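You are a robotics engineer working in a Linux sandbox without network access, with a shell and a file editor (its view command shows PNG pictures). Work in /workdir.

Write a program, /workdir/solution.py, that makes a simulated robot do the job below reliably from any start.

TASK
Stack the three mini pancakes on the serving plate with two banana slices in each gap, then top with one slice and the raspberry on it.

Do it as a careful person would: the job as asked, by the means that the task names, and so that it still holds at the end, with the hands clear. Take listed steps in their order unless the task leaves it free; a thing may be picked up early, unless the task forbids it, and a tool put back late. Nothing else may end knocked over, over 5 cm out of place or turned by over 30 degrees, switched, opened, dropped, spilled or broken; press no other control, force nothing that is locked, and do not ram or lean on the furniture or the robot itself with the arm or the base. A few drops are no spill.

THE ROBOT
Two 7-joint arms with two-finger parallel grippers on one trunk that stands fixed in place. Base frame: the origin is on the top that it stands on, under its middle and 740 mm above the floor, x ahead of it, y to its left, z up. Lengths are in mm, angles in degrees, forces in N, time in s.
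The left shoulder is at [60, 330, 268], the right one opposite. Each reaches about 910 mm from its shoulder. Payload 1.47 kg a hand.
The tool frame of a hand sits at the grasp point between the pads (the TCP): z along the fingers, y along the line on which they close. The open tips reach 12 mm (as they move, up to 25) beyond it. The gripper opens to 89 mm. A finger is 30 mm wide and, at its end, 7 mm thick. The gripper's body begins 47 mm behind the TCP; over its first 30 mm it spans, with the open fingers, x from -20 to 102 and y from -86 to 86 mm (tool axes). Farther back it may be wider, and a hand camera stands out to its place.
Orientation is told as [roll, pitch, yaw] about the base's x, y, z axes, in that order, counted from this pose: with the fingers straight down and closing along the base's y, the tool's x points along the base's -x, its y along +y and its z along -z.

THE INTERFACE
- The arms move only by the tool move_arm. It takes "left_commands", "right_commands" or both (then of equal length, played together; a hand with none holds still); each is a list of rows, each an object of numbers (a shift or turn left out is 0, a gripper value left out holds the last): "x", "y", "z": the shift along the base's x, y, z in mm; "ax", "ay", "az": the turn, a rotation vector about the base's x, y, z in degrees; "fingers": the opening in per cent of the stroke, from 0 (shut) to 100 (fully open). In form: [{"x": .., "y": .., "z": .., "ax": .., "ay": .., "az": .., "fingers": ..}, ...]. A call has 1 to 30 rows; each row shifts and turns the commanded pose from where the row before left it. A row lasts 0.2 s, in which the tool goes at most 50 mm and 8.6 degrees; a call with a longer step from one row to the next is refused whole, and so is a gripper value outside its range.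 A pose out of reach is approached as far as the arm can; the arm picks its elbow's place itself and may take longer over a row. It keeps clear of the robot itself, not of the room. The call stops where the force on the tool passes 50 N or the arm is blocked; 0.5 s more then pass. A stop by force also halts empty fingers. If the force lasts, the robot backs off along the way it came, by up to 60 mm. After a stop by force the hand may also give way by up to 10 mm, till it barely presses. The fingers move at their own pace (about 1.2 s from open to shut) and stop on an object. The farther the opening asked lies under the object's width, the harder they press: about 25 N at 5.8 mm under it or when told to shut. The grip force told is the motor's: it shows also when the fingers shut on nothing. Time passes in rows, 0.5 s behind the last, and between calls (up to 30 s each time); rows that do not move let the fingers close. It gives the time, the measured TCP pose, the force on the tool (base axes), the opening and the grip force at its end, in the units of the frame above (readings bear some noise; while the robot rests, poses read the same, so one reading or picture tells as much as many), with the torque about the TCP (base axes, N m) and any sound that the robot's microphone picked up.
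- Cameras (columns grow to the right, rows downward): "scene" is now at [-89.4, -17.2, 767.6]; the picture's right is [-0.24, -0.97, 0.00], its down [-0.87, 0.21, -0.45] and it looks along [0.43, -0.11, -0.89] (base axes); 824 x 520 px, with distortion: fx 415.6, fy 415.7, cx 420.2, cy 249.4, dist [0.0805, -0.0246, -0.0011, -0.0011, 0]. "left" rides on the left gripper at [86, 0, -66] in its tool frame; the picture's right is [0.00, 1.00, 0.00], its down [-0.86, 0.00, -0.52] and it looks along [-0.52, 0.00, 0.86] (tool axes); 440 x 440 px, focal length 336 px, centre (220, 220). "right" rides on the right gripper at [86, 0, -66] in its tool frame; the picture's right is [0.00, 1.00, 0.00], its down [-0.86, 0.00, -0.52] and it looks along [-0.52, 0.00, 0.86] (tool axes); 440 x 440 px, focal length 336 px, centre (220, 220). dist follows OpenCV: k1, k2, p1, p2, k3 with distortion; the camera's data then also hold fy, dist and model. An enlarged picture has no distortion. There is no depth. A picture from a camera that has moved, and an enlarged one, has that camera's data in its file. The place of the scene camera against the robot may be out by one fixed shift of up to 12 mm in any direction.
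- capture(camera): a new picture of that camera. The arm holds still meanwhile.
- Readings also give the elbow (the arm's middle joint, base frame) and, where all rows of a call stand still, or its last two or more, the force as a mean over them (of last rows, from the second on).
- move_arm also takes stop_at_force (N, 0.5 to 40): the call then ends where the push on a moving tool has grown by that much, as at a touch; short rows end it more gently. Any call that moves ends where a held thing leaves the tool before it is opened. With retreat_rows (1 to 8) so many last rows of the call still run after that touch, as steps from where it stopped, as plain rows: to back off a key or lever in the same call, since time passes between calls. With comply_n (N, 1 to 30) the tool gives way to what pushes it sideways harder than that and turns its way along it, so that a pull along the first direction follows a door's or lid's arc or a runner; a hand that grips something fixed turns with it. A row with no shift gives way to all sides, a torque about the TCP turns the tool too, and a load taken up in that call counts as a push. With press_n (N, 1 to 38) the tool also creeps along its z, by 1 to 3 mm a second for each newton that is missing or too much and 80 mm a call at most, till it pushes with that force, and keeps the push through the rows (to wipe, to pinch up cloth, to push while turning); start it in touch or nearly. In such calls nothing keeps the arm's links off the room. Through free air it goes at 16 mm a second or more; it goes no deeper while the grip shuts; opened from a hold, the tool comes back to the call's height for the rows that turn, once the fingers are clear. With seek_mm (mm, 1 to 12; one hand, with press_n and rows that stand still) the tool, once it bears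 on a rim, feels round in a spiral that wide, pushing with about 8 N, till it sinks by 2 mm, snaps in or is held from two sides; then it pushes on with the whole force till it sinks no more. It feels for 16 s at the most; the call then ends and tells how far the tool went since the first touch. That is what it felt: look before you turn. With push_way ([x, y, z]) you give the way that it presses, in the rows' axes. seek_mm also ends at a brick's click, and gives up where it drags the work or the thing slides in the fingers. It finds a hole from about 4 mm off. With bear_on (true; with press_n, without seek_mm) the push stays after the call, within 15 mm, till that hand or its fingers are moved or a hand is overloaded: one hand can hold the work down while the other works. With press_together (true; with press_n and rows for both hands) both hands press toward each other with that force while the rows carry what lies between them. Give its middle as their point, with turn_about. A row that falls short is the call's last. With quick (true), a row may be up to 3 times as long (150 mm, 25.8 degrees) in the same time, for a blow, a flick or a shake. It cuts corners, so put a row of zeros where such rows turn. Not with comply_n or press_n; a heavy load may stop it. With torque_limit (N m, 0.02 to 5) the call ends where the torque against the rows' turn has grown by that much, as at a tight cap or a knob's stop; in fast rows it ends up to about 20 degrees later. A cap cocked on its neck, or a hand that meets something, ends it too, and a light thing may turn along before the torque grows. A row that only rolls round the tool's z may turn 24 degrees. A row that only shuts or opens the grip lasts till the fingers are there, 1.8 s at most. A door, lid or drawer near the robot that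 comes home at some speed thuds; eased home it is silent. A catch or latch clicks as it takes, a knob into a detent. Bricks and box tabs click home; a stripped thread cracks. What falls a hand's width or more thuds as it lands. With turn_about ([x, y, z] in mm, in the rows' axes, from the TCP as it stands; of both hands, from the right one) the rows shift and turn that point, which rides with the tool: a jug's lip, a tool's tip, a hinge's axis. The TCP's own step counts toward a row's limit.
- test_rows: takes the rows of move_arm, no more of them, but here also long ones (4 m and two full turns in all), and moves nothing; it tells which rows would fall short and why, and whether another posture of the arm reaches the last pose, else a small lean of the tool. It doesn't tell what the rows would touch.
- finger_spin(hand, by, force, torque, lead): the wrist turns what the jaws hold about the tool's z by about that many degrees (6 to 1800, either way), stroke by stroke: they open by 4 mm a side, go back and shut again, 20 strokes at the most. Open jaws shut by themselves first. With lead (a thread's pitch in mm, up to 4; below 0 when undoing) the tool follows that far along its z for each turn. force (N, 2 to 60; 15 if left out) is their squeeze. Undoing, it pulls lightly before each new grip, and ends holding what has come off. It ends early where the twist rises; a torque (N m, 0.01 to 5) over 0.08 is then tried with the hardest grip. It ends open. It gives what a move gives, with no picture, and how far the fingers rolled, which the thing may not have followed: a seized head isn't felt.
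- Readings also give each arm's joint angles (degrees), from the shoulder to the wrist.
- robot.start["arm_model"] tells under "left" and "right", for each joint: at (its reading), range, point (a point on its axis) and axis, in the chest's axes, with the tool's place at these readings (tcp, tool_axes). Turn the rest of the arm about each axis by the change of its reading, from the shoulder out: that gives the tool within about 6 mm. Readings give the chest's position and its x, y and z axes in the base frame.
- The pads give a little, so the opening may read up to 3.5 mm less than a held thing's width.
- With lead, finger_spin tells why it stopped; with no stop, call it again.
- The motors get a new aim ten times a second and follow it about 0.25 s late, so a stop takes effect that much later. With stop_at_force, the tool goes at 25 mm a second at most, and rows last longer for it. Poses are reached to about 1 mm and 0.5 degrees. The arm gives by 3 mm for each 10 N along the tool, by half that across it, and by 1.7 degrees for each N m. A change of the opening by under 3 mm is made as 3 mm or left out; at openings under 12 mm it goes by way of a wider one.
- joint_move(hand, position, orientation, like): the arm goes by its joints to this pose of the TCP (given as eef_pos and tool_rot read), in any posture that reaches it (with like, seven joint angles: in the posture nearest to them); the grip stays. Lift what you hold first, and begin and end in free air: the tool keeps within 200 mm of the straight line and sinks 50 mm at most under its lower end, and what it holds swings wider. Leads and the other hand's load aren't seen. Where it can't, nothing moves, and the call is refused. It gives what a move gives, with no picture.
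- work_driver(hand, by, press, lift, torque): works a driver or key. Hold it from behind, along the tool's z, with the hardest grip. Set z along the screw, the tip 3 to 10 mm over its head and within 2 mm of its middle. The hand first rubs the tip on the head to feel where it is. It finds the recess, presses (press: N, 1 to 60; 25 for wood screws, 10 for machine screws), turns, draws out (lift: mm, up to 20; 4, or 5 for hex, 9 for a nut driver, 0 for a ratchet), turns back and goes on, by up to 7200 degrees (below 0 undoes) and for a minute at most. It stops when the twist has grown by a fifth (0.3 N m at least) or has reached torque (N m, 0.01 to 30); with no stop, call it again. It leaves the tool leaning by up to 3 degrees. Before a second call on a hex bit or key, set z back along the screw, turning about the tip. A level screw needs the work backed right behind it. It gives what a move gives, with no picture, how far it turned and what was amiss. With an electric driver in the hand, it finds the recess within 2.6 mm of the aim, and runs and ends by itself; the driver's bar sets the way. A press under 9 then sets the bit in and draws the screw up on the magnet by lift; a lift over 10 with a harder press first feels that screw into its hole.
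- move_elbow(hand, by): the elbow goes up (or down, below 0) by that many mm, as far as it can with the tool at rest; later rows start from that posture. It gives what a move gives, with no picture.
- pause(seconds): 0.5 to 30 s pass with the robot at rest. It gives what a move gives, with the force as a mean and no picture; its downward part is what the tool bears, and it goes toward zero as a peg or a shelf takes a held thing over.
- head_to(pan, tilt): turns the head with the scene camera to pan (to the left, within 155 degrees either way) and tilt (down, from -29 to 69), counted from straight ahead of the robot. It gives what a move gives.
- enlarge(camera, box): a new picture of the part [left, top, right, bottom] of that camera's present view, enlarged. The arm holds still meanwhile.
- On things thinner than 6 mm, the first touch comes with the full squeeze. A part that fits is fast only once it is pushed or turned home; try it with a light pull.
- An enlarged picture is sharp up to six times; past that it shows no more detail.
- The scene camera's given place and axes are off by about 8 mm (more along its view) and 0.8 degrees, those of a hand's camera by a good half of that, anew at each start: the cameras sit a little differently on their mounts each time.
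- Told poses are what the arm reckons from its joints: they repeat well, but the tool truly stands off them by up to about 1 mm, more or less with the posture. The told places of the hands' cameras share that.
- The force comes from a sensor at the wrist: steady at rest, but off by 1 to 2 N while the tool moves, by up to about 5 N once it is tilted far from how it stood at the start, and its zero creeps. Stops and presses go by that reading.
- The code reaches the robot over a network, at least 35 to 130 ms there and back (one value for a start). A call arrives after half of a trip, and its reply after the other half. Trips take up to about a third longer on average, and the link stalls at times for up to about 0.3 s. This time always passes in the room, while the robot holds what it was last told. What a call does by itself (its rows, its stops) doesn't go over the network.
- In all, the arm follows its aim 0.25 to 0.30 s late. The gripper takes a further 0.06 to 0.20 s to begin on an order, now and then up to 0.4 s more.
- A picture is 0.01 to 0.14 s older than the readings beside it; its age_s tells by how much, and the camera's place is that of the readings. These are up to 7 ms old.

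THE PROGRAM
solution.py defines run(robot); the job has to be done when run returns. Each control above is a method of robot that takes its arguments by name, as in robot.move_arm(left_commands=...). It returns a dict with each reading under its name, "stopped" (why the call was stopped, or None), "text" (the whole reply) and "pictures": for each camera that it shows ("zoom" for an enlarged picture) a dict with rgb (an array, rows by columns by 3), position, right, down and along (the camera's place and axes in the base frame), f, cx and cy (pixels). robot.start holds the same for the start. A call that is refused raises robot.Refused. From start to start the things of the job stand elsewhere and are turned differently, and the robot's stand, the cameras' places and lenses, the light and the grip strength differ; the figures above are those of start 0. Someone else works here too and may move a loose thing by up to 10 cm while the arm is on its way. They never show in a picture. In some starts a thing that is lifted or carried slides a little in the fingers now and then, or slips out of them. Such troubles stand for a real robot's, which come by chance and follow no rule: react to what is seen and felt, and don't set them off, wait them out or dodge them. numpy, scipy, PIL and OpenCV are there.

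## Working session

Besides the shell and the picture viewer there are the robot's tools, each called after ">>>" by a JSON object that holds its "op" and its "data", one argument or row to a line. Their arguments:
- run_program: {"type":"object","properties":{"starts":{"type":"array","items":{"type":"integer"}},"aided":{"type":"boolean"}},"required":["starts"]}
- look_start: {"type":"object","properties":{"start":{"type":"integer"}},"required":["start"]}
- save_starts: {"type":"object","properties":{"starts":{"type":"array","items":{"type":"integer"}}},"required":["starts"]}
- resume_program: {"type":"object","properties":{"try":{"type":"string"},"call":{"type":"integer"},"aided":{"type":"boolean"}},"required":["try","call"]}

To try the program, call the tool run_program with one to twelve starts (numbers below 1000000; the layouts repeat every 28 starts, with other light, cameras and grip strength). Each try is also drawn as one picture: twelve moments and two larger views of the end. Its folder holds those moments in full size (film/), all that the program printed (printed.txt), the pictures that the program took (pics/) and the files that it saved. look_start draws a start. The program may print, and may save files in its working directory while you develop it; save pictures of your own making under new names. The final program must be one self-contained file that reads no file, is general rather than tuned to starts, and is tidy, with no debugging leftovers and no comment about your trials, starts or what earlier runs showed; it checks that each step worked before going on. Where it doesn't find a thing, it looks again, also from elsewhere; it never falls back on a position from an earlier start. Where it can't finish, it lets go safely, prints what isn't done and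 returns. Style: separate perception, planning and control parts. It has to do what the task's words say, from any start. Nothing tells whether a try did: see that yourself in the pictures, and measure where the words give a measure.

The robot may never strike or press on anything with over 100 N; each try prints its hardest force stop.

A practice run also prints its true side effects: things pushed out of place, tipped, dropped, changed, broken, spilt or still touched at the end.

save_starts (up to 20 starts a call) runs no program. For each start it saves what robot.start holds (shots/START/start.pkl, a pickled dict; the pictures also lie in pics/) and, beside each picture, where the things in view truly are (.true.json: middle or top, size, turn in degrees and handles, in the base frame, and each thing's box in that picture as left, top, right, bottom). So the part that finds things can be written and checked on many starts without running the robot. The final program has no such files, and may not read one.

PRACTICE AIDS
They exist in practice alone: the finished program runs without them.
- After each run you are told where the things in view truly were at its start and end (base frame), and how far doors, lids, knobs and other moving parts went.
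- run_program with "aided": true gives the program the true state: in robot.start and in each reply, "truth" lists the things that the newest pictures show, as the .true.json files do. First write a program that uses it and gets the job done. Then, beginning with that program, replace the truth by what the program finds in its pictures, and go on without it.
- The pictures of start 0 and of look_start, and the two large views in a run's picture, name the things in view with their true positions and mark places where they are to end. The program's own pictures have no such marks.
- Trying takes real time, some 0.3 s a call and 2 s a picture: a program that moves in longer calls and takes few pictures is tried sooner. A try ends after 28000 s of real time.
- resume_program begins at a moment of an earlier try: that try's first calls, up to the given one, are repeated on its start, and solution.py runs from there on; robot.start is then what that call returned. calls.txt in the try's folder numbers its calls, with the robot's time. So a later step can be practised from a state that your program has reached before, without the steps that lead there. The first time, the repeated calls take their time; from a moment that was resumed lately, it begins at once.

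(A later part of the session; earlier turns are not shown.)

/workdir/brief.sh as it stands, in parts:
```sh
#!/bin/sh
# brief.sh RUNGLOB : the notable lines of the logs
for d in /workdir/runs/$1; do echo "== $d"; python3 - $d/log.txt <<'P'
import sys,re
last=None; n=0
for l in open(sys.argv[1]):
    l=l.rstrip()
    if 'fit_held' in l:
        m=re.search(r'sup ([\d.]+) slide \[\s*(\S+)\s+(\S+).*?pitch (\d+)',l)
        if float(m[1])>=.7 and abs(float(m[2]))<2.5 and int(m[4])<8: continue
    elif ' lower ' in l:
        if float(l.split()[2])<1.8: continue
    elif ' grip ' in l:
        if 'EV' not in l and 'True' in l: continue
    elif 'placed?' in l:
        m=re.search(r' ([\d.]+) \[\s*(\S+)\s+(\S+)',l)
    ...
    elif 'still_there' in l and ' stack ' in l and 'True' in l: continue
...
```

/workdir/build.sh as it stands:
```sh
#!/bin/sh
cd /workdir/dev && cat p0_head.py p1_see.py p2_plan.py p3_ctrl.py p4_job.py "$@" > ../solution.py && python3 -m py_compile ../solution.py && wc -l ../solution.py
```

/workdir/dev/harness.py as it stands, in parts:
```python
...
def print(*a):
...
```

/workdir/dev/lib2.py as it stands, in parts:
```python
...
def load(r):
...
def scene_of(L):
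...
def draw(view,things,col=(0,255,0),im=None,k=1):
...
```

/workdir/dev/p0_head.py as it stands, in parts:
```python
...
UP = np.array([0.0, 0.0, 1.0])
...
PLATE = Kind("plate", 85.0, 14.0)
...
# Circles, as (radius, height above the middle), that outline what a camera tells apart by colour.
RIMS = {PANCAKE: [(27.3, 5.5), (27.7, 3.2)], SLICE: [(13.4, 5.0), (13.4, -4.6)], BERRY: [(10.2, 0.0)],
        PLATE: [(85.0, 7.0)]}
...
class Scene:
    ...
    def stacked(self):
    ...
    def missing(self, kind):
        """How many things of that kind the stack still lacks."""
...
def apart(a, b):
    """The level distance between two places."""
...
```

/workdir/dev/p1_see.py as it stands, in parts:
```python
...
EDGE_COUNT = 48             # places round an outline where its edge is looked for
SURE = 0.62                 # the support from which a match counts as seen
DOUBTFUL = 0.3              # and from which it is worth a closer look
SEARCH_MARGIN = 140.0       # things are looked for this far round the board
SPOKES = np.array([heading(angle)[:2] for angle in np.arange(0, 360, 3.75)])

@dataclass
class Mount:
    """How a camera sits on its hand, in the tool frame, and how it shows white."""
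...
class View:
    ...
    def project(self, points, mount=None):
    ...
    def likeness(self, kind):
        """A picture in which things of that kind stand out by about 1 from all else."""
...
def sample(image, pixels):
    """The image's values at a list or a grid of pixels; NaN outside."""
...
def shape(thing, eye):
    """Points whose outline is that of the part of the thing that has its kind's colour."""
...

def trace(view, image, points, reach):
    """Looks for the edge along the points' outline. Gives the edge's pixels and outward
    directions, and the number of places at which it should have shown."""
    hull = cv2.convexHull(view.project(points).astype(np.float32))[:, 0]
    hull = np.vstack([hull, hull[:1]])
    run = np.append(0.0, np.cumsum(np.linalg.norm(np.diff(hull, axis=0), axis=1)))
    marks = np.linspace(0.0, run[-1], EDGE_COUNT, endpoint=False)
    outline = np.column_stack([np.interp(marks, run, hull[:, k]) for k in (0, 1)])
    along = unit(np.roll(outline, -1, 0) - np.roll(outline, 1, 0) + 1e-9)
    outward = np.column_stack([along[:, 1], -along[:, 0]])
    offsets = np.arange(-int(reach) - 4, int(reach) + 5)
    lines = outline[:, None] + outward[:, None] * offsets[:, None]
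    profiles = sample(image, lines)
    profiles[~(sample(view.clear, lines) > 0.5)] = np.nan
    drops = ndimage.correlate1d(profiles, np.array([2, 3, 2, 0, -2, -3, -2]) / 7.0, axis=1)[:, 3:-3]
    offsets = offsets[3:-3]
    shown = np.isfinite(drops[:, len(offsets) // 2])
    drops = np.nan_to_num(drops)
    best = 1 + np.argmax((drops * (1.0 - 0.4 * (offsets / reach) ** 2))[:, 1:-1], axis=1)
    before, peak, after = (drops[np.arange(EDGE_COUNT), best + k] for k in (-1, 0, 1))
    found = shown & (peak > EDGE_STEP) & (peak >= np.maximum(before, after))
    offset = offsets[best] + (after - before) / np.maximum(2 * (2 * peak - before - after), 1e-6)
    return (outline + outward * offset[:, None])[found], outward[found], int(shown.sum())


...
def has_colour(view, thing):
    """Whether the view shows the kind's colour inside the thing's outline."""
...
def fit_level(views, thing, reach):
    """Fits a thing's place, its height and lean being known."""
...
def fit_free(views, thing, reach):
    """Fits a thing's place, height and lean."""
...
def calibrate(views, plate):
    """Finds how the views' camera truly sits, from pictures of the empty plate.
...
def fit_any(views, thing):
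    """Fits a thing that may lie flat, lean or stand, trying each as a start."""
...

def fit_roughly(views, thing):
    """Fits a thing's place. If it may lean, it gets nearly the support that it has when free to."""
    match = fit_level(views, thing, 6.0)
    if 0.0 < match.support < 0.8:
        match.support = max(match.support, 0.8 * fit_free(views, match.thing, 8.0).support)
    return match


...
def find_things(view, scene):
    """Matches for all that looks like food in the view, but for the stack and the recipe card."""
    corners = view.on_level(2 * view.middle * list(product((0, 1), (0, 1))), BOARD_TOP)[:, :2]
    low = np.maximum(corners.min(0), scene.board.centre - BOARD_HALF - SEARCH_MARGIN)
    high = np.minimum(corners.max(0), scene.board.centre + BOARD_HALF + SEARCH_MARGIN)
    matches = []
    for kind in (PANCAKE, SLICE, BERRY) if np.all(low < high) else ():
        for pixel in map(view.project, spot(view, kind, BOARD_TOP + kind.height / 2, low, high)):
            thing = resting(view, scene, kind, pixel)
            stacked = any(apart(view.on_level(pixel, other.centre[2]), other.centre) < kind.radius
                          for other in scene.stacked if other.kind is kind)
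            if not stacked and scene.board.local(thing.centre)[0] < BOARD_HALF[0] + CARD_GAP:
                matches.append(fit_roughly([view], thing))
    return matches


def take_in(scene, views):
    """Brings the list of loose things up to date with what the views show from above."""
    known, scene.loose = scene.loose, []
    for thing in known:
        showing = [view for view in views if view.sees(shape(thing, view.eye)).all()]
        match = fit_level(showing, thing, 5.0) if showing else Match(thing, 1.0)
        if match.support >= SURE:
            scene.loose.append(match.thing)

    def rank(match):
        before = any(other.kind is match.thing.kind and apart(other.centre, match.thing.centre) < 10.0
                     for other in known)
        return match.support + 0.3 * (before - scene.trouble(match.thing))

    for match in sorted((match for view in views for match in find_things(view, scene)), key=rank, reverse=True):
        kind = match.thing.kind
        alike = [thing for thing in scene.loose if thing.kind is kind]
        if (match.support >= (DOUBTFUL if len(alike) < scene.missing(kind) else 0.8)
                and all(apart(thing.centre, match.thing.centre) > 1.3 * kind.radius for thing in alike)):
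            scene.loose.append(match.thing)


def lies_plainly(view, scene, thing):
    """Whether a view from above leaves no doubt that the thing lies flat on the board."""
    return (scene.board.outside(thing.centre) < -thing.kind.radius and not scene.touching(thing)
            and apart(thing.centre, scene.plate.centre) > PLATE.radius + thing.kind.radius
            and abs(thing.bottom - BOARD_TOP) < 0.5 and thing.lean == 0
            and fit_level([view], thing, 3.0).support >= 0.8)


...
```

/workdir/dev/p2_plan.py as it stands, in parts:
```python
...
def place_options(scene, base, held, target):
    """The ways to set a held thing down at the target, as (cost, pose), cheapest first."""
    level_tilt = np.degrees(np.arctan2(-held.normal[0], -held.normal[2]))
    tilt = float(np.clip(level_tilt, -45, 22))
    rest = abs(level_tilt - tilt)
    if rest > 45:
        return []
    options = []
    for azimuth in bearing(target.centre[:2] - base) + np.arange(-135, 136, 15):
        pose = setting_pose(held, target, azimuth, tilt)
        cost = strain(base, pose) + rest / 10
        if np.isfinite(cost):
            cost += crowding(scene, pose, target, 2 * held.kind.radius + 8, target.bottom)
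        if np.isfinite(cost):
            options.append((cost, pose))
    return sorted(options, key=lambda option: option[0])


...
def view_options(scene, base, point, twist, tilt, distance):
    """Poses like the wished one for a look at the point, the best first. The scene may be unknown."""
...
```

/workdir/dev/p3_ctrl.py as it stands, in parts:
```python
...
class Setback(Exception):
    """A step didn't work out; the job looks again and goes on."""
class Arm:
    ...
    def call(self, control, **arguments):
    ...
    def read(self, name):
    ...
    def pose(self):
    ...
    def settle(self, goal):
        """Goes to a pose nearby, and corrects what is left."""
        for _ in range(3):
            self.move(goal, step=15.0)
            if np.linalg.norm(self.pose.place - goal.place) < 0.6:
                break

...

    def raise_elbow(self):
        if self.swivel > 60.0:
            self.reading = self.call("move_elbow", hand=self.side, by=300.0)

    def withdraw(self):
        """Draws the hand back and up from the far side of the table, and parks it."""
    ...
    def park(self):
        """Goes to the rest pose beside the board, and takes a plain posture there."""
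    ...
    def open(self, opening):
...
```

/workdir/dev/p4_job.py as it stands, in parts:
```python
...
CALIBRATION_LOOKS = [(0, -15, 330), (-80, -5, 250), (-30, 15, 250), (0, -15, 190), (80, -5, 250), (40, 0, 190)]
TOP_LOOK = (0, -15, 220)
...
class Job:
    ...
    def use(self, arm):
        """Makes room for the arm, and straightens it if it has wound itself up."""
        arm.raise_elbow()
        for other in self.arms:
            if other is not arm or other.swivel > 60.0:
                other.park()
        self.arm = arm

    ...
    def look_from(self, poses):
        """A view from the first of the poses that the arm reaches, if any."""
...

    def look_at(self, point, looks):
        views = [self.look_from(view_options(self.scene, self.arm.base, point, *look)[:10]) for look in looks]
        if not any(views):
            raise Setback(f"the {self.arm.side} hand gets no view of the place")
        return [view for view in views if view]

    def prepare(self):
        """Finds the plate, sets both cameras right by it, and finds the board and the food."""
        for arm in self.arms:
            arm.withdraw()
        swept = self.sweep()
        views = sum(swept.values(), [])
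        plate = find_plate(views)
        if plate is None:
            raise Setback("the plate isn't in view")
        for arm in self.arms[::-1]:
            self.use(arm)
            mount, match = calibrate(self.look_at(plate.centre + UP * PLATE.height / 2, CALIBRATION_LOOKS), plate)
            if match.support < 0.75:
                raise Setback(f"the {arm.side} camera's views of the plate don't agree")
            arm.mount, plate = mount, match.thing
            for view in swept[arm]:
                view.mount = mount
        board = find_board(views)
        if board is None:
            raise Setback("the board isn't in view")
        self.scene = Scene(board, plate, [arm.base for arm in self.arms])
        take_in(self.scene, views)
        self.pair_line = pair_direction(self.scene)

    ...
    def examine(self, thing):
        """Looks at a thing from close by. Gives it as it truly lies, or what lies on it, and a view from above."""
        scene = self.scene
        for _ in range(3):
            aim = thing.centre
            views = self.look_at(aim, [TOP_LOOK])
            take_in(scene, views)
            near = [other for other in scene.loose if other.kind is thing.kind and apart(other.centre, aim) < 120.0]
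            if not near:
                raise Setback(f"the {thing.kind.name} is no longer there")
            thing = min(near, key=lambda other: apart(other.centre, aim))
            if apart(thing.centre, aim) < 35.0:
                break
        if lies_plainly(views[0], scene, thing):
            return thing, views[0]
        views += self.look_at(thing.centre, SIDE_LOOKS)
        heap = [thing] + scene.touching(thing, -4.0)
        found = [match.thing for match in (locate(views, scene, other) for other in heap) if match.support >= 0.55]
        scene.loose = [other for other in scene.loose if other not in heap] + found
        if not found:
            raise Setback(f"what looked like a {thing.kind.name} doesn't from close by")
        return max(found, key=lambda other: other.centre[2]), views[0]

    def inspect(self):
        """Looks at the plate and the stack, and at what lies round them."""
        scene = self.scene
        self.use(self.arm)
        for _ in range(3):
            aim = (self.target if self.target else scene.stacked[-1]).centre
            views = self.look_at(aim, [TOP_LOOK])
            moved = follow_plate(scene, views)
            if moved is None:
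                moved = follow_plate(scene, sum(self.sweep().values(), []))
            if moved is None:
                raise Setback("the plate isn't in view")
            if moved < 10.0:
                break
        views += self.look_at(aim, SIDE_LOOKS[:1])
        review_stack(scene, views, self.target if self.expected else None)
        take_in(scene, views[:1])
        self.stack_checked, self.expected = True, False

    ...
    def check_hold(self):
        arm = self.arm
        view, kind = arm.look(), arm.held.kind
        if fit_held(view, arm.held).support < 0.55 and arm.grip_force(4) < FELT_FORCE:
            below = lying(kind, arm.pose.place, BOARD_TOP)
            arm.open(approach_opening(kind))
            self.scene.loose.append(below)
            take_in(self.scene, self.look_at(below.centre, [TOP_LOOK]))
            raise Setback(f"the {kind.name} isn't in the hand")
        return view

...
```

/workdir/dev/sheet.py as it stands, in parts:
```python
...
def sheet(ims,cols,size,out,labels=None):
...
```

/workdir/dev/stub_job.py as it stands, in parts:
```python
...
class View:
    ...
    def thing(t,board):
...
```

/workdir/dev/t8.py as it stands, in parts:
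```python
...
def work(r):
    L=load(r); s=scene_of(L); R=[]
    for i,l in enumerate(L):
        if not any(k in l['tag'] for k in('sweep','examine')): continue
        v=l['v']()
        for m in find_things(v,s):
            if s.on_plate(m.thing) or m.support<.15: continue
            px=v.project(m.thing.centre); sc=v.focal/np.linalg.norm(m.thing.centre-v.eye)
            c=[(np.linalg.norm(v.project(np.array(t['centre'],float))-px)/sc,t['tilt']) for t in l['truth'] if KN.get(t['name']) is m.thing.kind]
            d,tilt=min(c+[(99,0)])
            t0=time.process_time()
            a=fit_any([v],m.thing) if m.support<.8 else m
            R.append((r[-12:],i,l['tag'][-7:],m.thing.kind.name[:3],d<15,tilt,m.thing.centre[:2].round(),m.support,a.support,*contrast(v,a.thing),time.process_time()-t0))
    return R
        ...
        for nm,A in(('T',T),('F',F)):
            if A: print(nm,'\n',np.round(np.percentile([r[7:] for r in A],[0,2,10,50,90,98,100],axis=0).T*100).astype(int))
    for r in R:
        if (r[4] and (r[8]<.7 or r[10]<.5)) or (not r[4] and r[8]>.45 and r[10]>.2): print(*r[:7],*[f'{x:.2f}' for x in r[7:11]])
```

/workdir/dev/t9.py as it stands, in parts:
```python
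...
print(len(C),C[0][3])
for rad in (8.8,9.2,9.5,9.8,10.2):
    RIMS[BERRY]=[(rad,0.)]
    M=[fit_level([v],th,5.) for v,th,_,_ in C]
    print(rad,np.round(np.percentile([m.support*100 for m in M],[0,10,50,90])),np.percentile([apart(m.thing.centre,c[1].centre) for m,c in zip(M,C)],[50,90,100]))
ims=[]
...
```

View /workdir/view/a.png

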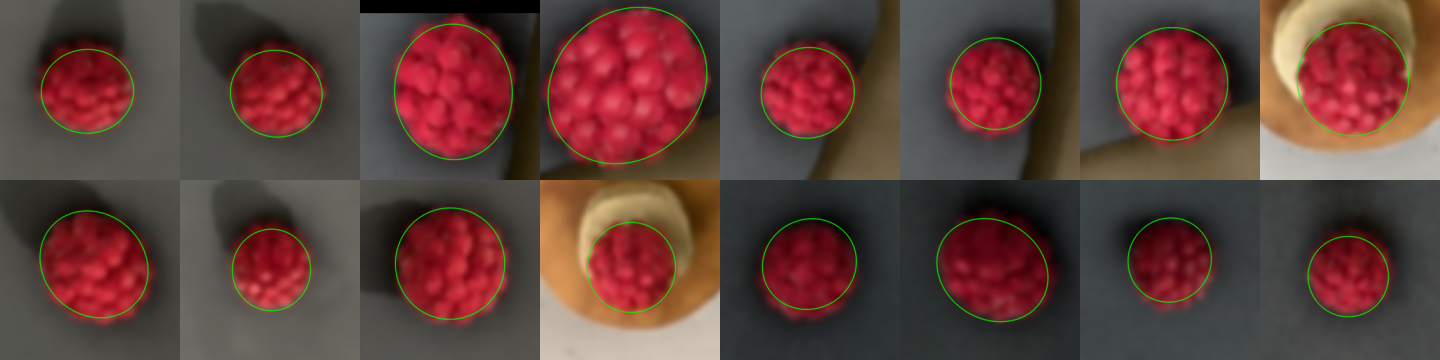

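```bash
cd /workdir/dev && sed -i 's/for rad in (8.8,9.2,9.5,9.8,10.2):/for rad in (10.2,10.5,10.8,11.1,11.4):/' t9.py && sed -i 's/^    print(rad,/    print(rad,np.round([m.support*100 for m,c in zip(M,C) if c[1].centre[2]>60]),/' t9.py && python3 t9.py
```

```text
43 {'name': 'raspberry', 'centre': [269.0, -468.0, 23.0], 'size': [21.0, 20.0, 18.0], 'yaw': 123.0, 'tilt': 0, 'foot_top_z': [14.0, 32.0]}
10.2 [ 92.  98.  94.  96.  92.  98. 100. 100.] [50. 59. 69. 95.] [1.5 2.9 4.5]
10.5 [ 94.  94. 100.  90.  90. 100.  90. 100.] [67. 75. 90. 96.] [1.5 3.  3.5]
10.8 [85. 90. 85. 83. 88. 90. 94. 92.] [81. 85. 94. 98.] [1.4 2.7 3.2]
11.1 [92. 83. 83. 85. 79. 75. 85. 79.] [75. 83. 94. 98.] [1.4 2.6 3.1]
11.4 [71. 52. 62. 56. 60. 54. 60. 56.] [52. 60. 96. 98.] [1.4 2.6 3.1]
```

```bash
cd /workdir/dev && cp p*.py old/ && python3 - <<'E'
import re
def sub(f,a,b):
    s=open(f).read(); assert s.count(a)==1,(f,a,s.count(a)); open(f,'w').write(s.replace(a,b))
sub('p0_head.py','BERRY: [(10.2, 0.0)]','BERRY: [(10.8, 0.0)]')
# perception
sub('p1_see.py','''DOUBTFUL = 0.3              # and from which it is worth a closer look
''','''PLAIN = 0.8                 # and from which it leaves no doubt
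CONTRAST = 0.4              # the least likeness by which a thing stands out from what is round it
''')
sub('p1_see.py','''def trace(view, image, points, reach):
    """Looks for the edge along the points' outline. Gives the edge's pixels and outward
    directions, and the number of places at which it should have shown."""
    hull = cv2.convexHull(view.project(points).astype(np.float32))[:, 0]
    hull = np.vstack([hull, hull[:1]])
    run = np.append(0.0, np.cumsum(np.linalg.norm(np.diff(hull, axis=0), axis=1)))
    marks = np.linspace(0.0, run[-1], EDGE_COUNT, endpoint=False)
    outline = np.column_stack([np.interp(marks, run, hull[:, k]) for k in (0, 1)])
    along''','''def outline_of(view, points):
    """Evenly spaced pixels round the points, as the view shows them."""
    hull = cv2.convexHull(view.project(points).astype(np.float32))[:, 0]
    hull = np.vstack([hull, hull[:1]])
    run = np.append(0.0, np.cumsum(np.linalg.norm(np.diff(hull, axis=0), axis=1)))
    marks = np.linspace(0.0, run[-1], EDGE_COUNT, endpoint=False)
    return np.column_stack([np.interp(marks, run, hull[:, k]) for k in (0, 1)])


def trace(view, image, points, reach):
    """Looks for the edge along the points' outline. Gives the edge's pixels and outward
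    directions, and the number of places at which it should have shown."""
    outline = outline_of(view, points)
    along''')
sub('p1_see.py','''@dataclass
class Match:''','''def stands_out(view, thing):
    """Whether the inside of the thing's outline is more like its kind than most of what is round it."""
    middle, image = view.project(thing.centre), view.likeness(thing.kind)
    spokes = outline_of(view, shape(thing, view.eye)) - middle
    inner, outer = (values[np.isfinite(values)] for values in (sample(image, middle + spokes * k) for k in (0.4, 1.5)))
    return min(inner.size, outer.size) > 0 and np.median(inner) - np.percentile(outer, 60) > CONTRAST


@dataclass
class Match:''')
sub('p1_see.py','''def fit_roughly(views, thing):
    """Fits a thing's place. If it may lean, it gets nearly the support that it has when free to."""
    match = fit_level(views, thing, 6.0)
    if 0.0 < match.support < 0.8:
        match.support = max(match.support, 0.8 * fit_free(views, match.thing, 8.0).support)
    return match
''','''def fit_roughly(view, thing):
    """Fits a thing's place. If it may lean or stand, it gets the support that it has when free to."""
    match = fit_level([view], thing, 6.0)
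    if not stands_out(view, match.thing):
        match.support = 0.0
    elif match.support < PLAIN:
        match.support = fit_any([view], match.thing).support
    return match
''')
sub('p1_see.py','matches.append(fit_roughly([view], thing))','matches.append(fit_roughly(view, thing))')
sub('p1_see.py','(DOUBTFUL if len(alike) < scene.missing(kind) else 0.8)','(SURE if len(alike) < scene.missing(kind) else PLAIN)')
sub('p1_see.py','fit_level([view], thing, 3.0).support >= 0.8)','fit_level([view], thing, 3.0).support >= PLAIN)')
sub('p2_plan.py','if rest > 45:','if rest > 50:')
sub('p3_ctrl.py','''    def raise_elbow(self):
        if self.swivel > 60.0:
            self.reading = self.call("move_elbow", hand=self.side, by=300.0)

''','')
sub('p4_job.py','''        arm.raise_elbow()
''','')
sub('p4_job.py','''    def look_at(self, point, looks):
        views = [self.look_from(view_options(self.scene, self.arm.base, point, *look)[:10]) for look in looks]
        if not any(views):
            raise Setback(f"the {self.arm.side} hand gets no view of the place")
        return [view for view in views if view]
''','''    def look_at(self, point, looks):
        """The views of the point that the arm in use gets."""
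        views = [self.look_from(view_options(self.scene, self.arm.base, point, *look)[:10]) for look in looks]
        return [view for view in views if view]

    def look_down(self, point):
        """A view of the point from above: by the arm in use, else by either arm from its rest pose."""
        for arm in [self.arm] + sorted(self.arms, key=lambda arm: apart(arm.base, point)):
            self.use(arm)
            for view in self.look_at(point, [TOP_LOOK]):
                return view
            arm.park()
        raise Setback("no hand gets a view of the place")
''')
sub('p4_job.py','''            mount, match = calibrate(self.look_at(plate.centre + UP * PLATE.height / 2, CALIBRATION_LOOKS), plate)
''','''            close = self.look_at(plate.centre + UP * PLATE.height / 2, CALIBRATION_LOOKS)
            if len(close) < 3:
                raise Setback(f"the {arm.side} hand gets too few views of the plate")
            mount, match = calibrate(close, plate)
''')
sub('p4_job.py','''            aim = thing.centre
            views = self.look_at(aim, [TOP_LOOK])
            take_in(scene, views)
''','''            aim = thing.centre
            scene.loose.remove(thing)
            views = [self.look_down(aim)]
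            take_in(scene, views)
''')
sub('p4_job.py','''        self.use(self.arm)
        for _ in range(3):
            aim = (self.target if self.target else scene.stacked[-1]).centre
            views = self.look_at(aim, [TOP_LOOK])
''','''        for _ in range(3):
            aim = (self.target if self.target else scene.stacked[-1]).centre
            views = [self.look_down(aim)]
''')
sub('p4_job.py','self.look_at(below.centre, [TOP_LOOK])','[self.look_down(below.centre)]')
E
sed -i 's/for m in find_things(v,s):/for m in find_things(v,s):\n            if m.support==0 and True: m.support=.151/; s/a=fit_any(\[v\],m.thing) if m.support<.8 else m/a=m/; s/r\[8\]<.7 or r\[10\]<.5/r[8]<.8/; s/r\[8\]>.45 and r\[10\]>.2/r[8]>.5/; s/np.percentile(\[r\[7:\]/np.nanpercentile([r[7:]/' t8.py; time python3 t8.py 2>&1 | tail -80
```

```text
/workdir/dev/t8.py:9: RuntimeWarning: All-NaN slice encountered
  return np.nanmedian(ins)-np.nanpercentile(out,[50,75])
ban 151 968
T 
 [[ 15  15  83  92  98 100 100]
 [ 15  15  83  92  98 100 100]
 [ 66  78 136 182 199 205 210]
 [ 36  50  88 173 192 199 202]
 [  0   0   0   0   0   0   1]]
F 
 [[  15   15   15   15   15   38   78]
 [  15   15   15   15   15   38   78]
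 [ -58  -12   -4    5   25   50   89]
 [-131  -38  -15   -3    4    8   26]
 [   0    0    0    0    0    0    1]]
pan 118 16
T 
 [[ 81  81  85  94 100 100 100]
 [ 81  81  85  94 100 100 100]
 [ 80  88 100 100 100 100 100]
 [  0   9  74 100 100 100 100]
 [  0   0   0   0   1   1   1]]
F 
 [[ 15  15  15  15  41  57  59]
 [ 15  15  15  15  41  57  59]
 [ -4  -3   0   6  81  95 100]
 [-21 -21 -20   0   5  12  15]
 [  0   0   0   0   0   1   1]]
ras 75 0
T 
 [[ 81  82  88  94 100 100 100]
 [ 81  82  88  94 100 100 100]
 [ 54 100 100 100 100 100 100]
 [ 54  91 100 100 100 100 100]
 [  0   0   0   0   0   0   0]]
/021_start12 26 examine ban False 0 [ 181. -204.] 0.52 0.52 0.24 -0.05
/021_start12 94 examine ban False 0 [ 185. -221.] 0.57 0.57 0.44 0.11
s/023_start0 4 e/sweep ban True 0 [ 178. -491.] 0.15 0.15 1.48 0.86
s/023_start0 60 examine ban True 0 [ 369. -539.] 0.15 0.15 nan nan
s/023_start0 98 examine pan False 0 [  92. -698.] 0.53 0.53 0.84 0.00
s/023_start0 98 examine pan False 0 [ 135. -671.] 0.59 0.59 0.77 0.15
/023_start18 66 examine ban False 0 [ 152. -446.] 0.59 0.59 0.89 0.01
/023_start18 84 h/sweep ban False 0 [295. 328.] 0.78 0.78 0.60 -0.06
/023_start18 96 examine ban False 0 [ 133. -435.] 0.56 0.56 0.73 -0.01
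/023_start18 112 h/sweep ban False 0 [181. 338.] 0.52 0.52 0.46 0.04
s/023_start5 4 e/sweep ban True 0 [ 233. -536.] 0.15 0.15 1.88 1.85
s/023_start5 44 examine ban False 0 [444. -90.] 0.67 0.67 0.33 0.04
s/023_start5 70 examine ban False 0 [210.  17.] 0.57 0.57 0.52 0.00
s/023_start5 95 examine ban True 0 [358. -59.] 0.15 0.15 1.02 0.36
real	1m16.076s
user	2m19.835s
sys	0m3.655s
```

```bash
cd /workdir/dev && cat > t10.py <<'E'
from lib2 import *
ims=[]
for r,i,p in (('023_start0',4,(178,-491)),('023_start0',60,(369,-539)),('023_start5',4,(233,-536)),('023_start5',95,(358,-59))):
    L=load('/workdir/runs/'+r); s=scene_of(L); v=L[i]['v']()
    M=[m for m in find_things(v,s) if apart(m.thing.centre,p)<15]
    for m in M: print(r,i,m.thing.kind.name,m.thing.centre,m.support,stands_out(v,m.thing),has_colour(v,m.thing),fit_level([v],m.thing,6.).support)
    ims.append(draw(v,[m.thing for m in M],k=1))
sheet(ims,4,440,'/workdir/view/a.png',['']*4)
E
python3 t10.py
```

```text
023_start0 4 banana slice [ 177.6 -491.    19. ] 0.0 True False 0.0
023_start0 60 banana slice [ 369.3 -539.5   19. ] 0.0 False False 0.0
023_start5 4 banana slice [ 233.1 -536.1   19. ] 0.0 False True 0.875
023_start5 95 banana slice [357.8 -59.2  19. ] 0.0 False True 0.875
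```

View /workdir/view/a.png

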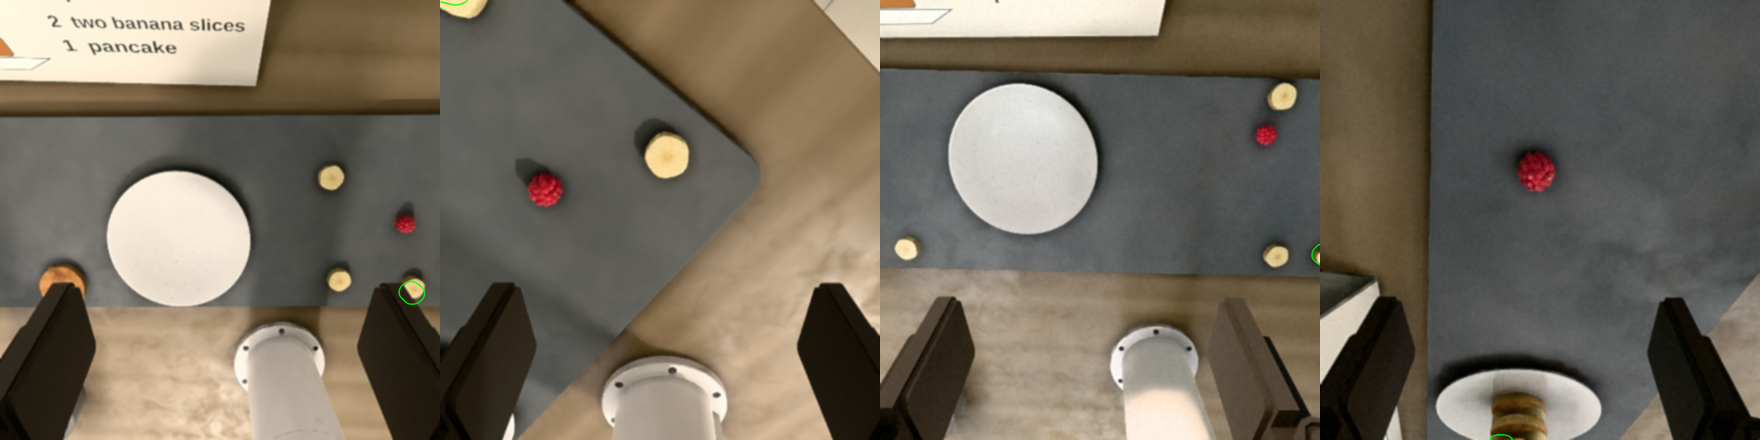

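```bash
cd /workdir && ./build.sh harness.py
```

```text
1558 ../solution.py
```

>>> {"op": "run_program", "data": {
  "starts": [18,2,3,9,15,16,23,25],
  "aided": true
}}

```text
start 18: the program ran to its end; ended at 598 s after 539 calls; force stops 0; side effects: none; picture: runs/024_start18/film.png
truly, at the start (base frame, mm): mini pancake middle [190.0, 23.0, 20.0], turned 82.0 degrees; mini pancake middle [221.0, 118.0, 20.0], turned 20.0 degrees; banana slice middle [272.0, -518.0, 19.0], turned -163.0 degrees; banana slice middle [223.0, -478.0, 19.0], turned -152.0 degrees; banana slice middle [255.0, -325.0, 19.0], turned 174.0 degrees; banana slice middle [328.0, -543.0, 13.0], turned 2.0 degrees; banana slice middle [318.0, -354.0, 19.0], turned 48.0 degrees; raspberry middle [318.0, -430.0, 23.0], turned 124.0 degrees; serving plate middle [245.0, -160.0, 21.0], turned -90.0 degrees; recipe card middle [517.0, -126.0, 133.0], turned -90.0 degrees; plating board middle [270.0, -100.0, 7.0], turned -90.0 degrees
truly, at the end (base frame, mm): mini pancake middle [244.0, -159.0, 25.0], turned 78.0 degrees; mini pancake middle [244.0, -160.0, 45.0], turned 4.0 degrees; mini pancake middle [244.0, -159.0, 66.0], turned -31.0 degrees; banana slice middle [234.0, -170.0, 56.0], turned -79.0 degrees; banana slice middle [245.0, -160.0, 77.0], turned 137.0 degrees; banana slice middle [233.0, -168.0, 35.0], turned 96.0 degrees; raspberry middle [244.0, -161.0, 91.0], turned -173.0 degrees; serving plate middle [245.0, -160.0, 21.0], turned -90.0 degrees

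start 2: the program ran to its end; ended at 578 s after 526 calls; force stops 0; side effects: none; picture: runs/024_start2/film.png
truly, at the start (base frame, mm): mini pancake middle [219.0, 58.0, 20.0], turned 151.0 degrees; mini pancake middle [317.0, 180.0, 20.0], turned -120.0 degrees; mini pancake middle [257.0, 313.0, 20.0], turned 81.0 degrees; banana slice middle [212.0, -362.0, 19.0], turned 116.0 degrees; banana slice middle [370.0, -341.0, 19.0], turned 175.0 degrees; banana slice middle [363.0, -499.0, 19.0], turned 58.0 degrees; banana slice middle [284.0, -538.0, 12.0], turned -28.0 degrees; banana slice middle [220.0, -462.0, 19.0], turned -65.0 degrees; raspberry middle [271.0, -484.0, 23.0], turned 77.0 degrees; serving plate middle [312.0, -171.0, 21.0], turned 11.0 degrees; recipe card middle [528.0, -95.0, 133.0], turned -91.0 degrees; plating board middle [286.0, -98.0, 7.0], turned -90.0 degrees
truly, at the end (base frame, mm): mini pancake middle [313.0, -171.0, 25.0], turned 116.0 degrees; mini pancake middle [312.0, -171.0, 45.0], turned -153.0 degrees; mini pancake middle [313.0, -171.0, 66.0], turned 23.0 degrees; banana slice middle [299.0, -179.0, 35.0], turned -154.0 degrees; banana slice middle [300.0, -179.0, 56.0], turned 135.0 degrees; banana slice middle [313.0, -173.0, 77.0], turned 87.0 degrees; raspberry middle [312.0, -174.0, 91.0], turned 144.0 degrees; serving plate middle [312.0, -171.0, 21.0], turned 11.0 degrees

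start 3: the program ran to its end; ended at 612 s after 563 calls; force stops 0; side effects: none; picture: runs/024_start3/film.png
truly, at the start (base frame, mm): mini pancake middle [209.0, 42.0, 20.0], turned -3.0 degrees; mini pancake middle [337.0, 249.0, 20.0], turned -76.0 degrees; mini pancake middle [216.0, 233.0, 20.0], turned -132.0 degrees; banana slice middle [358.0, -329.0, 19.0], turned 110.0 degrees; banana slice middle [248.0, -540.0, 13.0], turned 66.0 degrees; banana slice middle [328.0, -524.0, 19.0], turned -135.0 degrees; banana slice middle [356.0, -387.0, 19.0], turned 93.0 degrees; banana slice middle [261.0, -380.0, 19.0], turned -171.0 degrees; raspberry middle [266.0, -438.0, 23.0], turned -47.0 degrees; serving plate middle [240.0, -140.0, 21.0], turned -123.0 degrees; recipe card middle [522.0, -139.0, 133.0], turned -92.0 degrees; plating board middle [282.0, -102.0, 7.0], turned -90.0 degrees
truly, at the end (base frame, mm): mini pancake middle [282.0, -206.0, 25.0], turned -8.0 degrees; mini pancake middle [283.0, -204.0, 66.0], turned -127.0 degrees; mini pancake middle [281.0, -205.0, 45.0], turned 163.0 degrees; banana slice middle [282.0, -204.0, 77.0], turned -124.0 degrees; banana slice middle [273.0, -215.0, 56.0], turned -57.0 degrees; banana slice middle [271.0, -216.0, 35.0], turned -69.0 degrees; raspberry middle [280.0, -206.0, 91.0], turned 10.0 degrees; serving plate middle [282.0, -208.0, 21.0], turned -124.0 degrees

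start 9: the program ran to its end; ended at 150 s after 141 calls; force stops 0; side effects: none; picture: runs/024_start9/film.png
truly, at the start (base frame, mm): mini pancake middle [195.0, 23.0, 20.0], turned 119.0 degrees; mini pancake middle [222.0, 291.0, 20.0], turned 105.0 degrees; mini pancake middle [367.0, 176.0, 20.0], turned -96.0 degrees; banana slice middle [262.0, -439.0, 19.0], turned 80.0 degrees; banana slice middle [293.0, -391.0, 19.0], turned 85.0 degrees; banana slice middle [196.0, -459.0, 19.0], turned 125.0 degrees; banana slice middle [337.0, -424.0, 19.0], turned 1.0 degrees; banana slice middle [329.0, -338.0, 19.0], turned 43.0 degrees; raspberry middle [248.0, -535.0, 8.0], turned 28.0 degrees; serving plate middle [248.0, -140.0, 21.0], turned -90.0 degrees; recipe card middle [522.0, -56.0, 133.0], turned -89.0 degrees; plating board middle [274.0, -80.0, 7.0], turned -90.0 degrees
truly, at the end (base frame, mm): mini pancake middle [195.0, 23.0, 20.0], turned 119.0 degrees; mini pancake middle [222.0, 291.0, 20.0], turned 105.0 degrees; mini pancake middle [367.0, 176.0, 20.0], turned -96.0 degrees; banana slice middle [262.0, -439.0, 19.0], turned 80.0 degrees; banana slice middle [293.0, -391.0, 19.0], turned 85.0 degrees; banana slice middle [196.0, -459.0, 19.0], turned 125.0 degrees; banana slice middle [337.0, -424.0, 19.0], turned 1.0 degrees; banana slice middle [329.0, -338.0, 19.0], turned 43.0 degrees; raspberry middle [248.0, -535.0, 8.0], turned 28.0 degrees; serving plate middle [248.0, -140.0, 21.0], turned -90.0 degrees

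start 15: the program ran to its end; ended at 609 s after 561 calls; force stops 0; side effects: none; picture: runs/024_start15/film.png
truly, at the start (base frame, mm): mini pancake middle [233.0, 160.0, 20.0], turned 20.0 degrees; mini pancake middle [413.0, 177.0, 20.0], turned -176.0 degrees; mini pancake middle [296.0, 337.0, 20.0], turned 16.0 degrees; banana slice middle [333.0, -326.0, 19.0], turned -88.0 degrees; banana slice middle [418.0, -289.0, 19.0], turned -155.0 degrees; banana slice middle [247.0, -102.0, 19.0], turned 19.0 degrees; banana slice middle [265.0, -292.0, 19.0], turned -166.0 degrees; banana slice middle [284.0, -428.0, 19.0], turned 6.0 degrees; raspberry middle [292.0, -508.0, 8.0], turned 20.0 degrees; serving plate middle [374.0, -133.0, 21.0], turned 93.0 degrees; recipe card middle [580.0, -61.0, 133.0], turned -89.0 degrees; plating board middle [321.0, -54.0, 7.0], turned -89.0 degrees
truly, at the end (base frame, mm): mini pancake middle [375.0, -132.0, 45.0], turned 9.0 degrees; mini pancake middle [375.0, -133.0, 25.0], turned -179.0 degrees; mini pancake middle [374.0, -132.0, 66.0], turned -44.0 degrees; banana slice middle [362.0, -141.0, 56.0], turned -57.0 degrees; banana slice middle [363.0, -141.0, 35.0], turned -175.0 degrees; banana slice middle [374.0, -133.0, 77.0], turned 62.0 degrees; raspberry middle [375.0, -132.0, 90.0], turned 134.0 degrees; serving plate middle [374.0, -133.0, 21.0], turned 93.0 degrees

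start 16: the program ran to its end; ended at 490 s after 452 calls; force stops 0; side effects: none; picture: runs/024_start16/film.png
truly, at the start (base frame, mm): mini pancake middle [224.0, 8.0, 20.0], turned 147.0 degrees; mini pancake middle [197.0, 132.0, 20.0], turned 67.0 degrees; mini pancake middle [243.0, 226.0, 20.0], turned 108.0 degrees; banana slice middle [384.0, -402.0, 19.0], turned 90.0 degrees; banana slice middle [210.0, -337.0, 19.0], turned -130.0 degrees; banana slice middle [263.0, -537.0, 19.0], turned 94.0 degrees; banana slice middle [222.0, -460.0, 19.0], turned -63.0 degrees; raspberry middle [238.0, -601.0, 8.0], turned 121.0 degrees; serving plate middle [284.0, -160.0, 21.0], turned 155.0 degrees; recipe card middle [526.0, -136.0, 133.0], turned -90.0 degrees; plating board middle [280.0, -148.0, 7.0], turned -89.0 degrees
truly, at the end (base frame, mm): mini pancake middle [284.0, -159.0, 25.0], turned 144.0 degrees; mini pancake middle [284.0, -160.0, 45.0], turned 30.0 degrees; mini pancake middle [284.0, -161.0, 66.0], turned 74.0 degrees; banana slice middle [285.0, -161.0, 77.0], turned -153.0 degrees; raspberry middle [286.0, -158.0, 90.0], turned -114.0 degrees; serving plate middle [284.0, -160.0, 21.0], turned 155.0 degrees

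start 23: the program ran to its end; ended at 541 s after 475 calls; force stops 0; side effects: none; picture: runs/024_start23/film.png
truly, at the start (base frame, mm): mini pancake middle [246.0, 509.0, 20.0], turned -108.0 degrees; mini pancake middle [421.0, 488.0, 20.0], turned -50.0 degrees; mini pancake middle [331.0, 489.0, 20.0], turned 106.0 degrees; banana slice middle [272.0, -184.0, 19.0], turned 59.0 degrees; banana slice middle [390.0, -159.0, 19.0], turned -67.0 degrees; banana slice middle [243.0, -54.0, 19.0], turned 88.0 degrees; banana slice middle [321.0, -217.0, 19.0], turned 113.0 degrees; banana slice middle [418.0, -110.0, 19.0], turned -146.0 degrees; raspberry middle [377.0, -214.0, 23.0], turned -166.0 degrees; serving plate middle [341.0, 246.0, 21.0], turned -88.0 degrees; recipe card middle [579.0, 168.0, 133.0], turned -89.0 degrees; plating board middle [324.0, 189.0, 7.0], turned -91.0 degrees
truly, at the end (base frame, mm): mini pancake middle [341.0, 246.0, 45.0], turned -168.0 degrees; mini pancake middle [341.0, 246.0, 25.0], turned -15.0 degrees; mini pancake middle [339.0, 246.0, 66.0], turned 54.0 degrees; banana slice middle [335.0, 231.0, 56.0], turned 1.0 degrees; banana slice middle [340.0, 246.0, 77.0], turned 116.0 degrees; banana slice middle [335.0, 232.0, 35.0], turned -144.0 degrees; raspberry middle [339.0, 247.0, 91.0], turned -124.0 degrees; serving plate middle [341.0, 246.0, 21.0], turned -88.0 degrees

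start 25: the program ran to its end; ended at 539 s after 495 calls; force stops 0; side effects: none; picture: runs/024_start25/film.png
truly, at the start (base frame, mm): mini pancake middle [186.0, -15.0, 20.0], turned 46.0 degrees; mini pancake middle [220.0, 219.0, 20.0], turned 24.0 degrees; mini pancake middle [280.0, 324.0, 20.0], turned 154.0 degrees; banana slice middle [214.0, -335.0, 19.0], turned -72.0 degrees; banana slice middle [359.0, -380.0, 19.0], turned -124.0 degrees; banana slice middle [370.0, -431.0, 19.0], turned -144.0 degrees; banana slice middle [275.0, -388.0, 19.0], turned -57.0 degrees; banana slice middle [264.0, -516.0, 19.0], turned -78.0 degrees; raspberry middle [201.0, -528.0, 23.0], turned 20.0 degrees; serving plate middle [278.0, -161.0, 21.0], turned -172.0 degrees; recipe card middle [528.0, -103.0, 133.0], turned -88.0 degrees; plating board middle [275.0, -98.0, 7.0], turned -89.0 degrees
truly, at the end (base frame, mm): mini pancake middle [278.0, -161.0, 25.0], turned 49.0 degrees; mini pancake middle [277.0, -163.0, 45.0], turned -27.0 degrees; mini pancake middle [278.0, -163.0, 66.0], turned 89.0 degrees; banana slice middle [265.0, -174.0, 56.0], turned -58.0 degrees; banana slice middle [265.0, -173.0, 35.0], turned -5.0 degrees; banana slice middle [277.0, -165.0, 77.0], turned -29.0 degrees; raspberry middle [274.0, -166.0, 91.0], turned 110.0 degrees; serving plate middle [278.0, -161.0, 21.0], turned -172.0 degrees
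```

```bash
cd /workdir; ./brief.sh '024_*'
```

```text
== /workdir/runs/024_start15
  50.6    calibrate 6 views <pla [ 374. -133.   21.] lean 0 err [-0. -0.  0.] tilt 0> sup 0.92 [ 86.3  -3.4 -67.2] white [ 3.9  0.  -3.9]
  73.5    calibrate 6 views <pla [ 373.8 -132.7   21. ] lean 0 err [-0.2  0.3  0. ] tilt 0> sup 0.97 [ 82.7   1.8 -64.7] white [ 2.3  0.3 -2.6]
  89.6    locate <pan [412.6 177.2  19.5] lean 0 err [-0.4  0.2 -0.5] tilt 0> sup 0.88
 401.4    fit_held img 72 sup 0.00 slide [ 0. -0. -0.] pitch 0 believed err [-28.3  41.9  63.9] tilt 0
 407.7 Looking again: the pancake isn't in the hand.
 417.1    joint_move [-145.0, 498.9, 401.0] [-14.9, 240.9, 541.9] [ 0.1 -0.4  0.3] left [-149.2, 69.6, 129.5, 136.7, -46.9, 99.1, 48.3] -> [-49.9, -33.1, -0.1, 141.6, 0.1, 71.7, -0.2] None
 424.8    placed? pancake 0.00 [-1.3 -4.3  0. ]
 451.4 Looking again: the banana slice is no longer there.
 567.3    locate <ras [ 291.9 -505.7    9. ] lean 0 err [-0.1  2.3  1. ] tilt 124> sup 0.88
 591.9    fit_held img 106 sup 0.65 slide [ 0.3  0.3 -0. ] pitch 0 believed err [-2.2 -1.5 -0.1] tilt 125
 604.2    placed? raspberry 0.74 [-0.9 -0.5  0. ]
 608.8 Done: the stack is complete.
== /workdir/runs/024_start16
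  49.0    calibrate 6 views <pla [ 284.3 -160.    21. ] lean 0 err [ 0.3 -0.   0. ] tilt 0> sup 1.00 [ 88.9   3.8 -65.9] white [ 7.2 -0.2 -7. ]
  72.8    calibrate 6 views <pla [ 284.3 -159.9   21. ] lean 0 err [0.3 0.1 0. ] tilt 0> sup 0.99 [ 84.4  -2.  -63.4] white [-1.2  1.7 -0.4]
 142.4    fit_held img 29 sup 0.59 slide [0.7 0.1 0. ] pitch 2 believed err [-0.   0.1 -0.2] tilt 1
 210.7    locate <pan [197.1 132.   19.5] lean 0 err [ 0.1  0.  -0.5] tilt 0> sup 0.88
 449.8    locate <ras [ 237.5 -599.7    9. ] lean 0 err [-0.5  1.3  1. ] tilt 124> sup 0.88
 459.8    still_there True img 88 take raspberry 0.67 [-0.4 -0.1  0. ] err [-0.7  1.4  1. ] tilt 124
 489.7 Done: the stack is complete.
== /workdir/runs/024_start18
  50.8    calibrate 6 views <pla [ 245.2 -161.6   21. ] lean 0 err [ 0.2 -1.6  0. ] tilt 0> sup 0.91 [ 91.6   2.6 -66.2] white [-0.9  0.8  0. ]
  64.3    unreachable left prepare
  75.7    calibrate 6 views <pla [ 245.1 -159.9   21. ] lean 0 err [0.1 0.1 0. ] tilt 0> sup 0.99 [ 77.2   2.9 -56.8] white [ 0.5  0.5 -1.1]
 210.3    follow_plate 1.58
 278.7    joint_move [-148.1, 483.1, 415.9] [-13.9, 239.9, 541.9] [-0.1  0.1  0.6] left [-152.6, 66.3, 129.8, 137.1, -44.9, 95.9, 45.8] -> [-50.6, -33.1, 0.2, 141.6, 0.2, 71.4, -0.3] None
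 342.4    locate <ban [ 271.7 -517.4   19. ] lean 0 err [-0.3  0.6  0. ] tilt 0> sup 0.85
 393.8    locate <pan [180.9 307.9  19.5] lean 0 err [-0.1 -0.1 -0.5] tilt 0> sup 0.92
 427.4    still_there False img 74 stack banana slice 0.00 [-1.1  0.5  0. ] err [-0.1 -0.7  0. ] tilt 0
 460.2    locate <ban [ 328.6 -542.1   12.9] lean 90 err [ 0.6  0.9 -0.1] tilt 90> sup 0.94
 550.5    locate <ras [ 318.3 -428.9   23. ] lean 0 err [0.3 1.1 0. ] tilt 0> sup 0.62
 597.8    joint_move [-104.1, -343.2, 515.9] [-14.1, -240.9, 541.9] [ 0.4  0.3 -0.4] right [-6.0, -41.5, -34.6, 140.3, -22.7, 76.6, 22.2] -> [-50.1, -33.0, 0.1, 141.5, 0.0, 71.3, 0.0] None
 597.8 Done: the stack is complete.
== /workdir/runs/024_start2
  50.1    calibrate 6 views <pla [ 312.2 -171.2   21. ] lean 0 err [ 0.2 -0.2  0. ] tilt 0> sup 0.95 [ 89.7   6.2 -71.7] white [ 5.3  0.9 -6.2]
  74.0    calibrate 6 views <pla [ 312.3 -171.3   21. ] lean 0 err [ 0.3 -0.3  0. ] tilt 0> sup 0.94 [ 88.7   1.2 -71.4] white [ 1.1  1.9 -3. ]
 140.3    still_there False img 27 take banana slice 0.00 [0. 0. 0.] err [64.2 -5.7  0. ] tilt 0
 140.3 Looking again: the banana slice isn't where it was.
 382.1    locate <pan [257.8 312.5  19.5] lean 0 err [ 0.8 -0.5 -0.5] tilt 0> sup 0.97
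 448.5    locate <ban [ 284.1 -537.4   12.8] lean 42 err [0.1 0.6 0.8] tilt 42> sup 0.99
 459.0    still_there True img 82 take banana slice 0.65 [0.  0.2 0. ] err [0.  0.5 0.8] tilt 42
 577.9 Done: the stack is complete.
== /workdir/runs/024_start23
  55.0    calibrate 6 views <pla [341.3 245.7  21. ] lean 0 err [ 0.3 -0.3  0. ] tilt 0> sup 0.96 [ 79.8  -1.8 -65.1] white [ 1.9 -0.  -1.8]
  64.7    joint_move [-146.9, -484.9, 416.0] [-14.0, -240.8, 541.8] [0.1 0.6 0.1] right [-152.1, 66.5, 129.7, 137.1, -45.3, 96.2, 46.2] -> [-50.0, -33.0, 0.1, 141.6, -0.2, 71.4, 0.3] None
  82.2    calibrate 6 views <pla [341.8 245.6  21. ] lean 0 err [ 0.8 -0.4  0. ] tilt 0> sup 0.99 [ 89.6   3.  -68.2] white [ 1.9  0.1 -2. ]
  96.9    locate <pan [331.9 489.2  19.5] lean 0 err [ 0.9  0.2 -0.5] tilt 0> sup 0.85
 101.6    still_there False img 21 take pancake 0.00 [0. 0. 0.] err [-25.1 -52.8  -0.5] tilt 0
 101.6 Looking again: the pancake isn't where it was.
 112.1    locate <pan [422.2 488.5  19.5] lean 0 err [ 1.2  0.5 -0.5] tilt 0> sup 0.83
 195.0    fit_held img 37 sup 0.74 slide [-1.6 -0.   0. ] pitch 23 believed err [ 0.4  0.3 -0.4] tilt 0
 213.6    joint_move [-114.2, 358.0, 507.9] [-15.0, 240.9, 542.0] [ 0.5 -0.1 -0.8] left [-1.5, -43.8, -37.5, 140.3, -25.4, 77.9, 25.4] -> [-49.9, -33.1, 0.1, 141.8, 0.1, 71.1, 0.2] None
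 238.4    fit_held img 43 sup 0.71 slide [-1.4 -0.5  0. ] pitch 20 believed err [ 0.3  0.2 -0.1] tilt 1
 540.9 Done: the stack is complete.
== /workdir/runs/024_start25
  49.4    calibrate 6 views <pla [ 277.9 -160.4   21. ] lean 0 err [-0.1  0.6  0. ] tilt 0> sup 0.98 [ 88.4   1.  -67.6] white [ 0.5  0.4 -0.9]
  73.4    calibrate 6 views <pla [ 277.6 -160.6   21. ] lean 0 err [-0.4  0.4  0. ] tilt 0> sup 0.98 [ 90.5  -2.4 -64.5] white [ 1.1  0.9 -2. ]
 163.0    fit_held img 29 sup 0.67 slide [ 0.7 -0.1  0. ] pitch 3 believed err [ 0.9 -0.3 -0. ] tilt 0
 228.4    unreachable right advance/plan
      (x3)
 280.7    joint_move [-145.1, -494.0, 407.9] [-12.0, -241.9, 542.8] [-0.2  0.  -0.5] right [-150.2, 68.2, 129.5, 136.7, -46.2, 98.0, 47.9] -> [-50.6, -32.6, 0.5, 141.3, 0.2, 71.8, 0.2] None
 378.8    locate <pan [279.7 323.6  19.5] lean 0 err [-0.3 -0.4 -0.5] tilt 0> sup 0.91
 438.8    locate <ban [ 264.2 -516.    19. ] lean 0 err [0.2 0.  0. ] tilt 0> sup 0.90
 491.6    locate <ras [ 201.7 -529.1   23. ] lean 0 err [ 0.7 -1.1  0. ] tilt 0> sup 0.68
 538.9 Done: the stack is complete.
== /workdir/runs/024_start3
  50.9    calibrate 6 views <pla [ 239.7 -139.9   21. ] lean 0 err [-0.3  0.1  0. ] tilt 0> sup 0.95 [ 81.5  -1.6 -54.4] white [ 1.8  0.9 -2.7]
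  65.1    unreachable left prepare
  76.7    calibrate 6 views <pla [ 239.6 -138.9   21. ] lean 0 err [-0.4  1.1  0. ] tilt 0> sup 0.96 [ 85.1   2.  -67.4] white [-2.1  1.6  0.5]
 120.6    still_there False img 22 stack plate 0.14 [-0.6  0.3  0. ] err [-42.4  69.1   0. ] tilt 0
 123.1    follow_plate 79.54
 185.6    fit_held img 33 sup 0.65 slide [-1.9 -0.1 -0. ] pitch 26 believed err [ 0.3 -0.4  0.3] tilt 0
 193.3    follow_plate 1.65
 239.4    follow_plate 1.92
 253.1    unreachable right advance/plan
      (x24)
 369.9    locate <ban [ 327.5 -523.6   19. ] lean 0 err [-0.5  0.4  0. ] tilt 0> sup 0.96
 408.1    follow_plate 1.91
 465.5    joint_move [-139.9, 516.2, 386.0] [-13.1, 242.9, 543.1] [0.3 0.1 0.8] left [-145.7, 72.8, 129.3, 136.0, -48.9, 102.6, 51.2] -> [-50.0, -32.5, 0.3, 140.9, -0.3, 72.2, 0.4] None
 484.7    joint_move [-149.0, 490.8, 407.1] [-16.0, 240.0, 541.9] [ 0.3 -0.5  0.5] left [-151.2, 68.5, 129.8, 137.3, -46.2, 97.3, 47.3] -> [-50.0, -33.4, -0.3, 141.8, 0.2, 71.3, -0.2] None
 495.2    locate <ban [ 247.8 -539.3   13.9] lean 50 err [-0.2  0.7  0.9] tilt 50> sup 0.97
 529.7    follow_plate 1.54
 612.0 Done: the stack is complete.
== /workdir/runs/024_start9
  52.1    calibrate 6 views <pla [ 248.4 -140.2   21. ] lean 0 err [ 0.4 -0.2  0. ] tilt 0> sup 0.95 [ 84.   -4.  -57.7] white [ 1.2  1.3 -2.6]
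  67.8 Looking again: the left arm didn't arrive (25 mm short).
  68.7 Looking again: the left arm didn't arrive (106 mm short).
      (x89)
 150.2 Not done: the board and the plate weren't found, and nothing is stacked.
```

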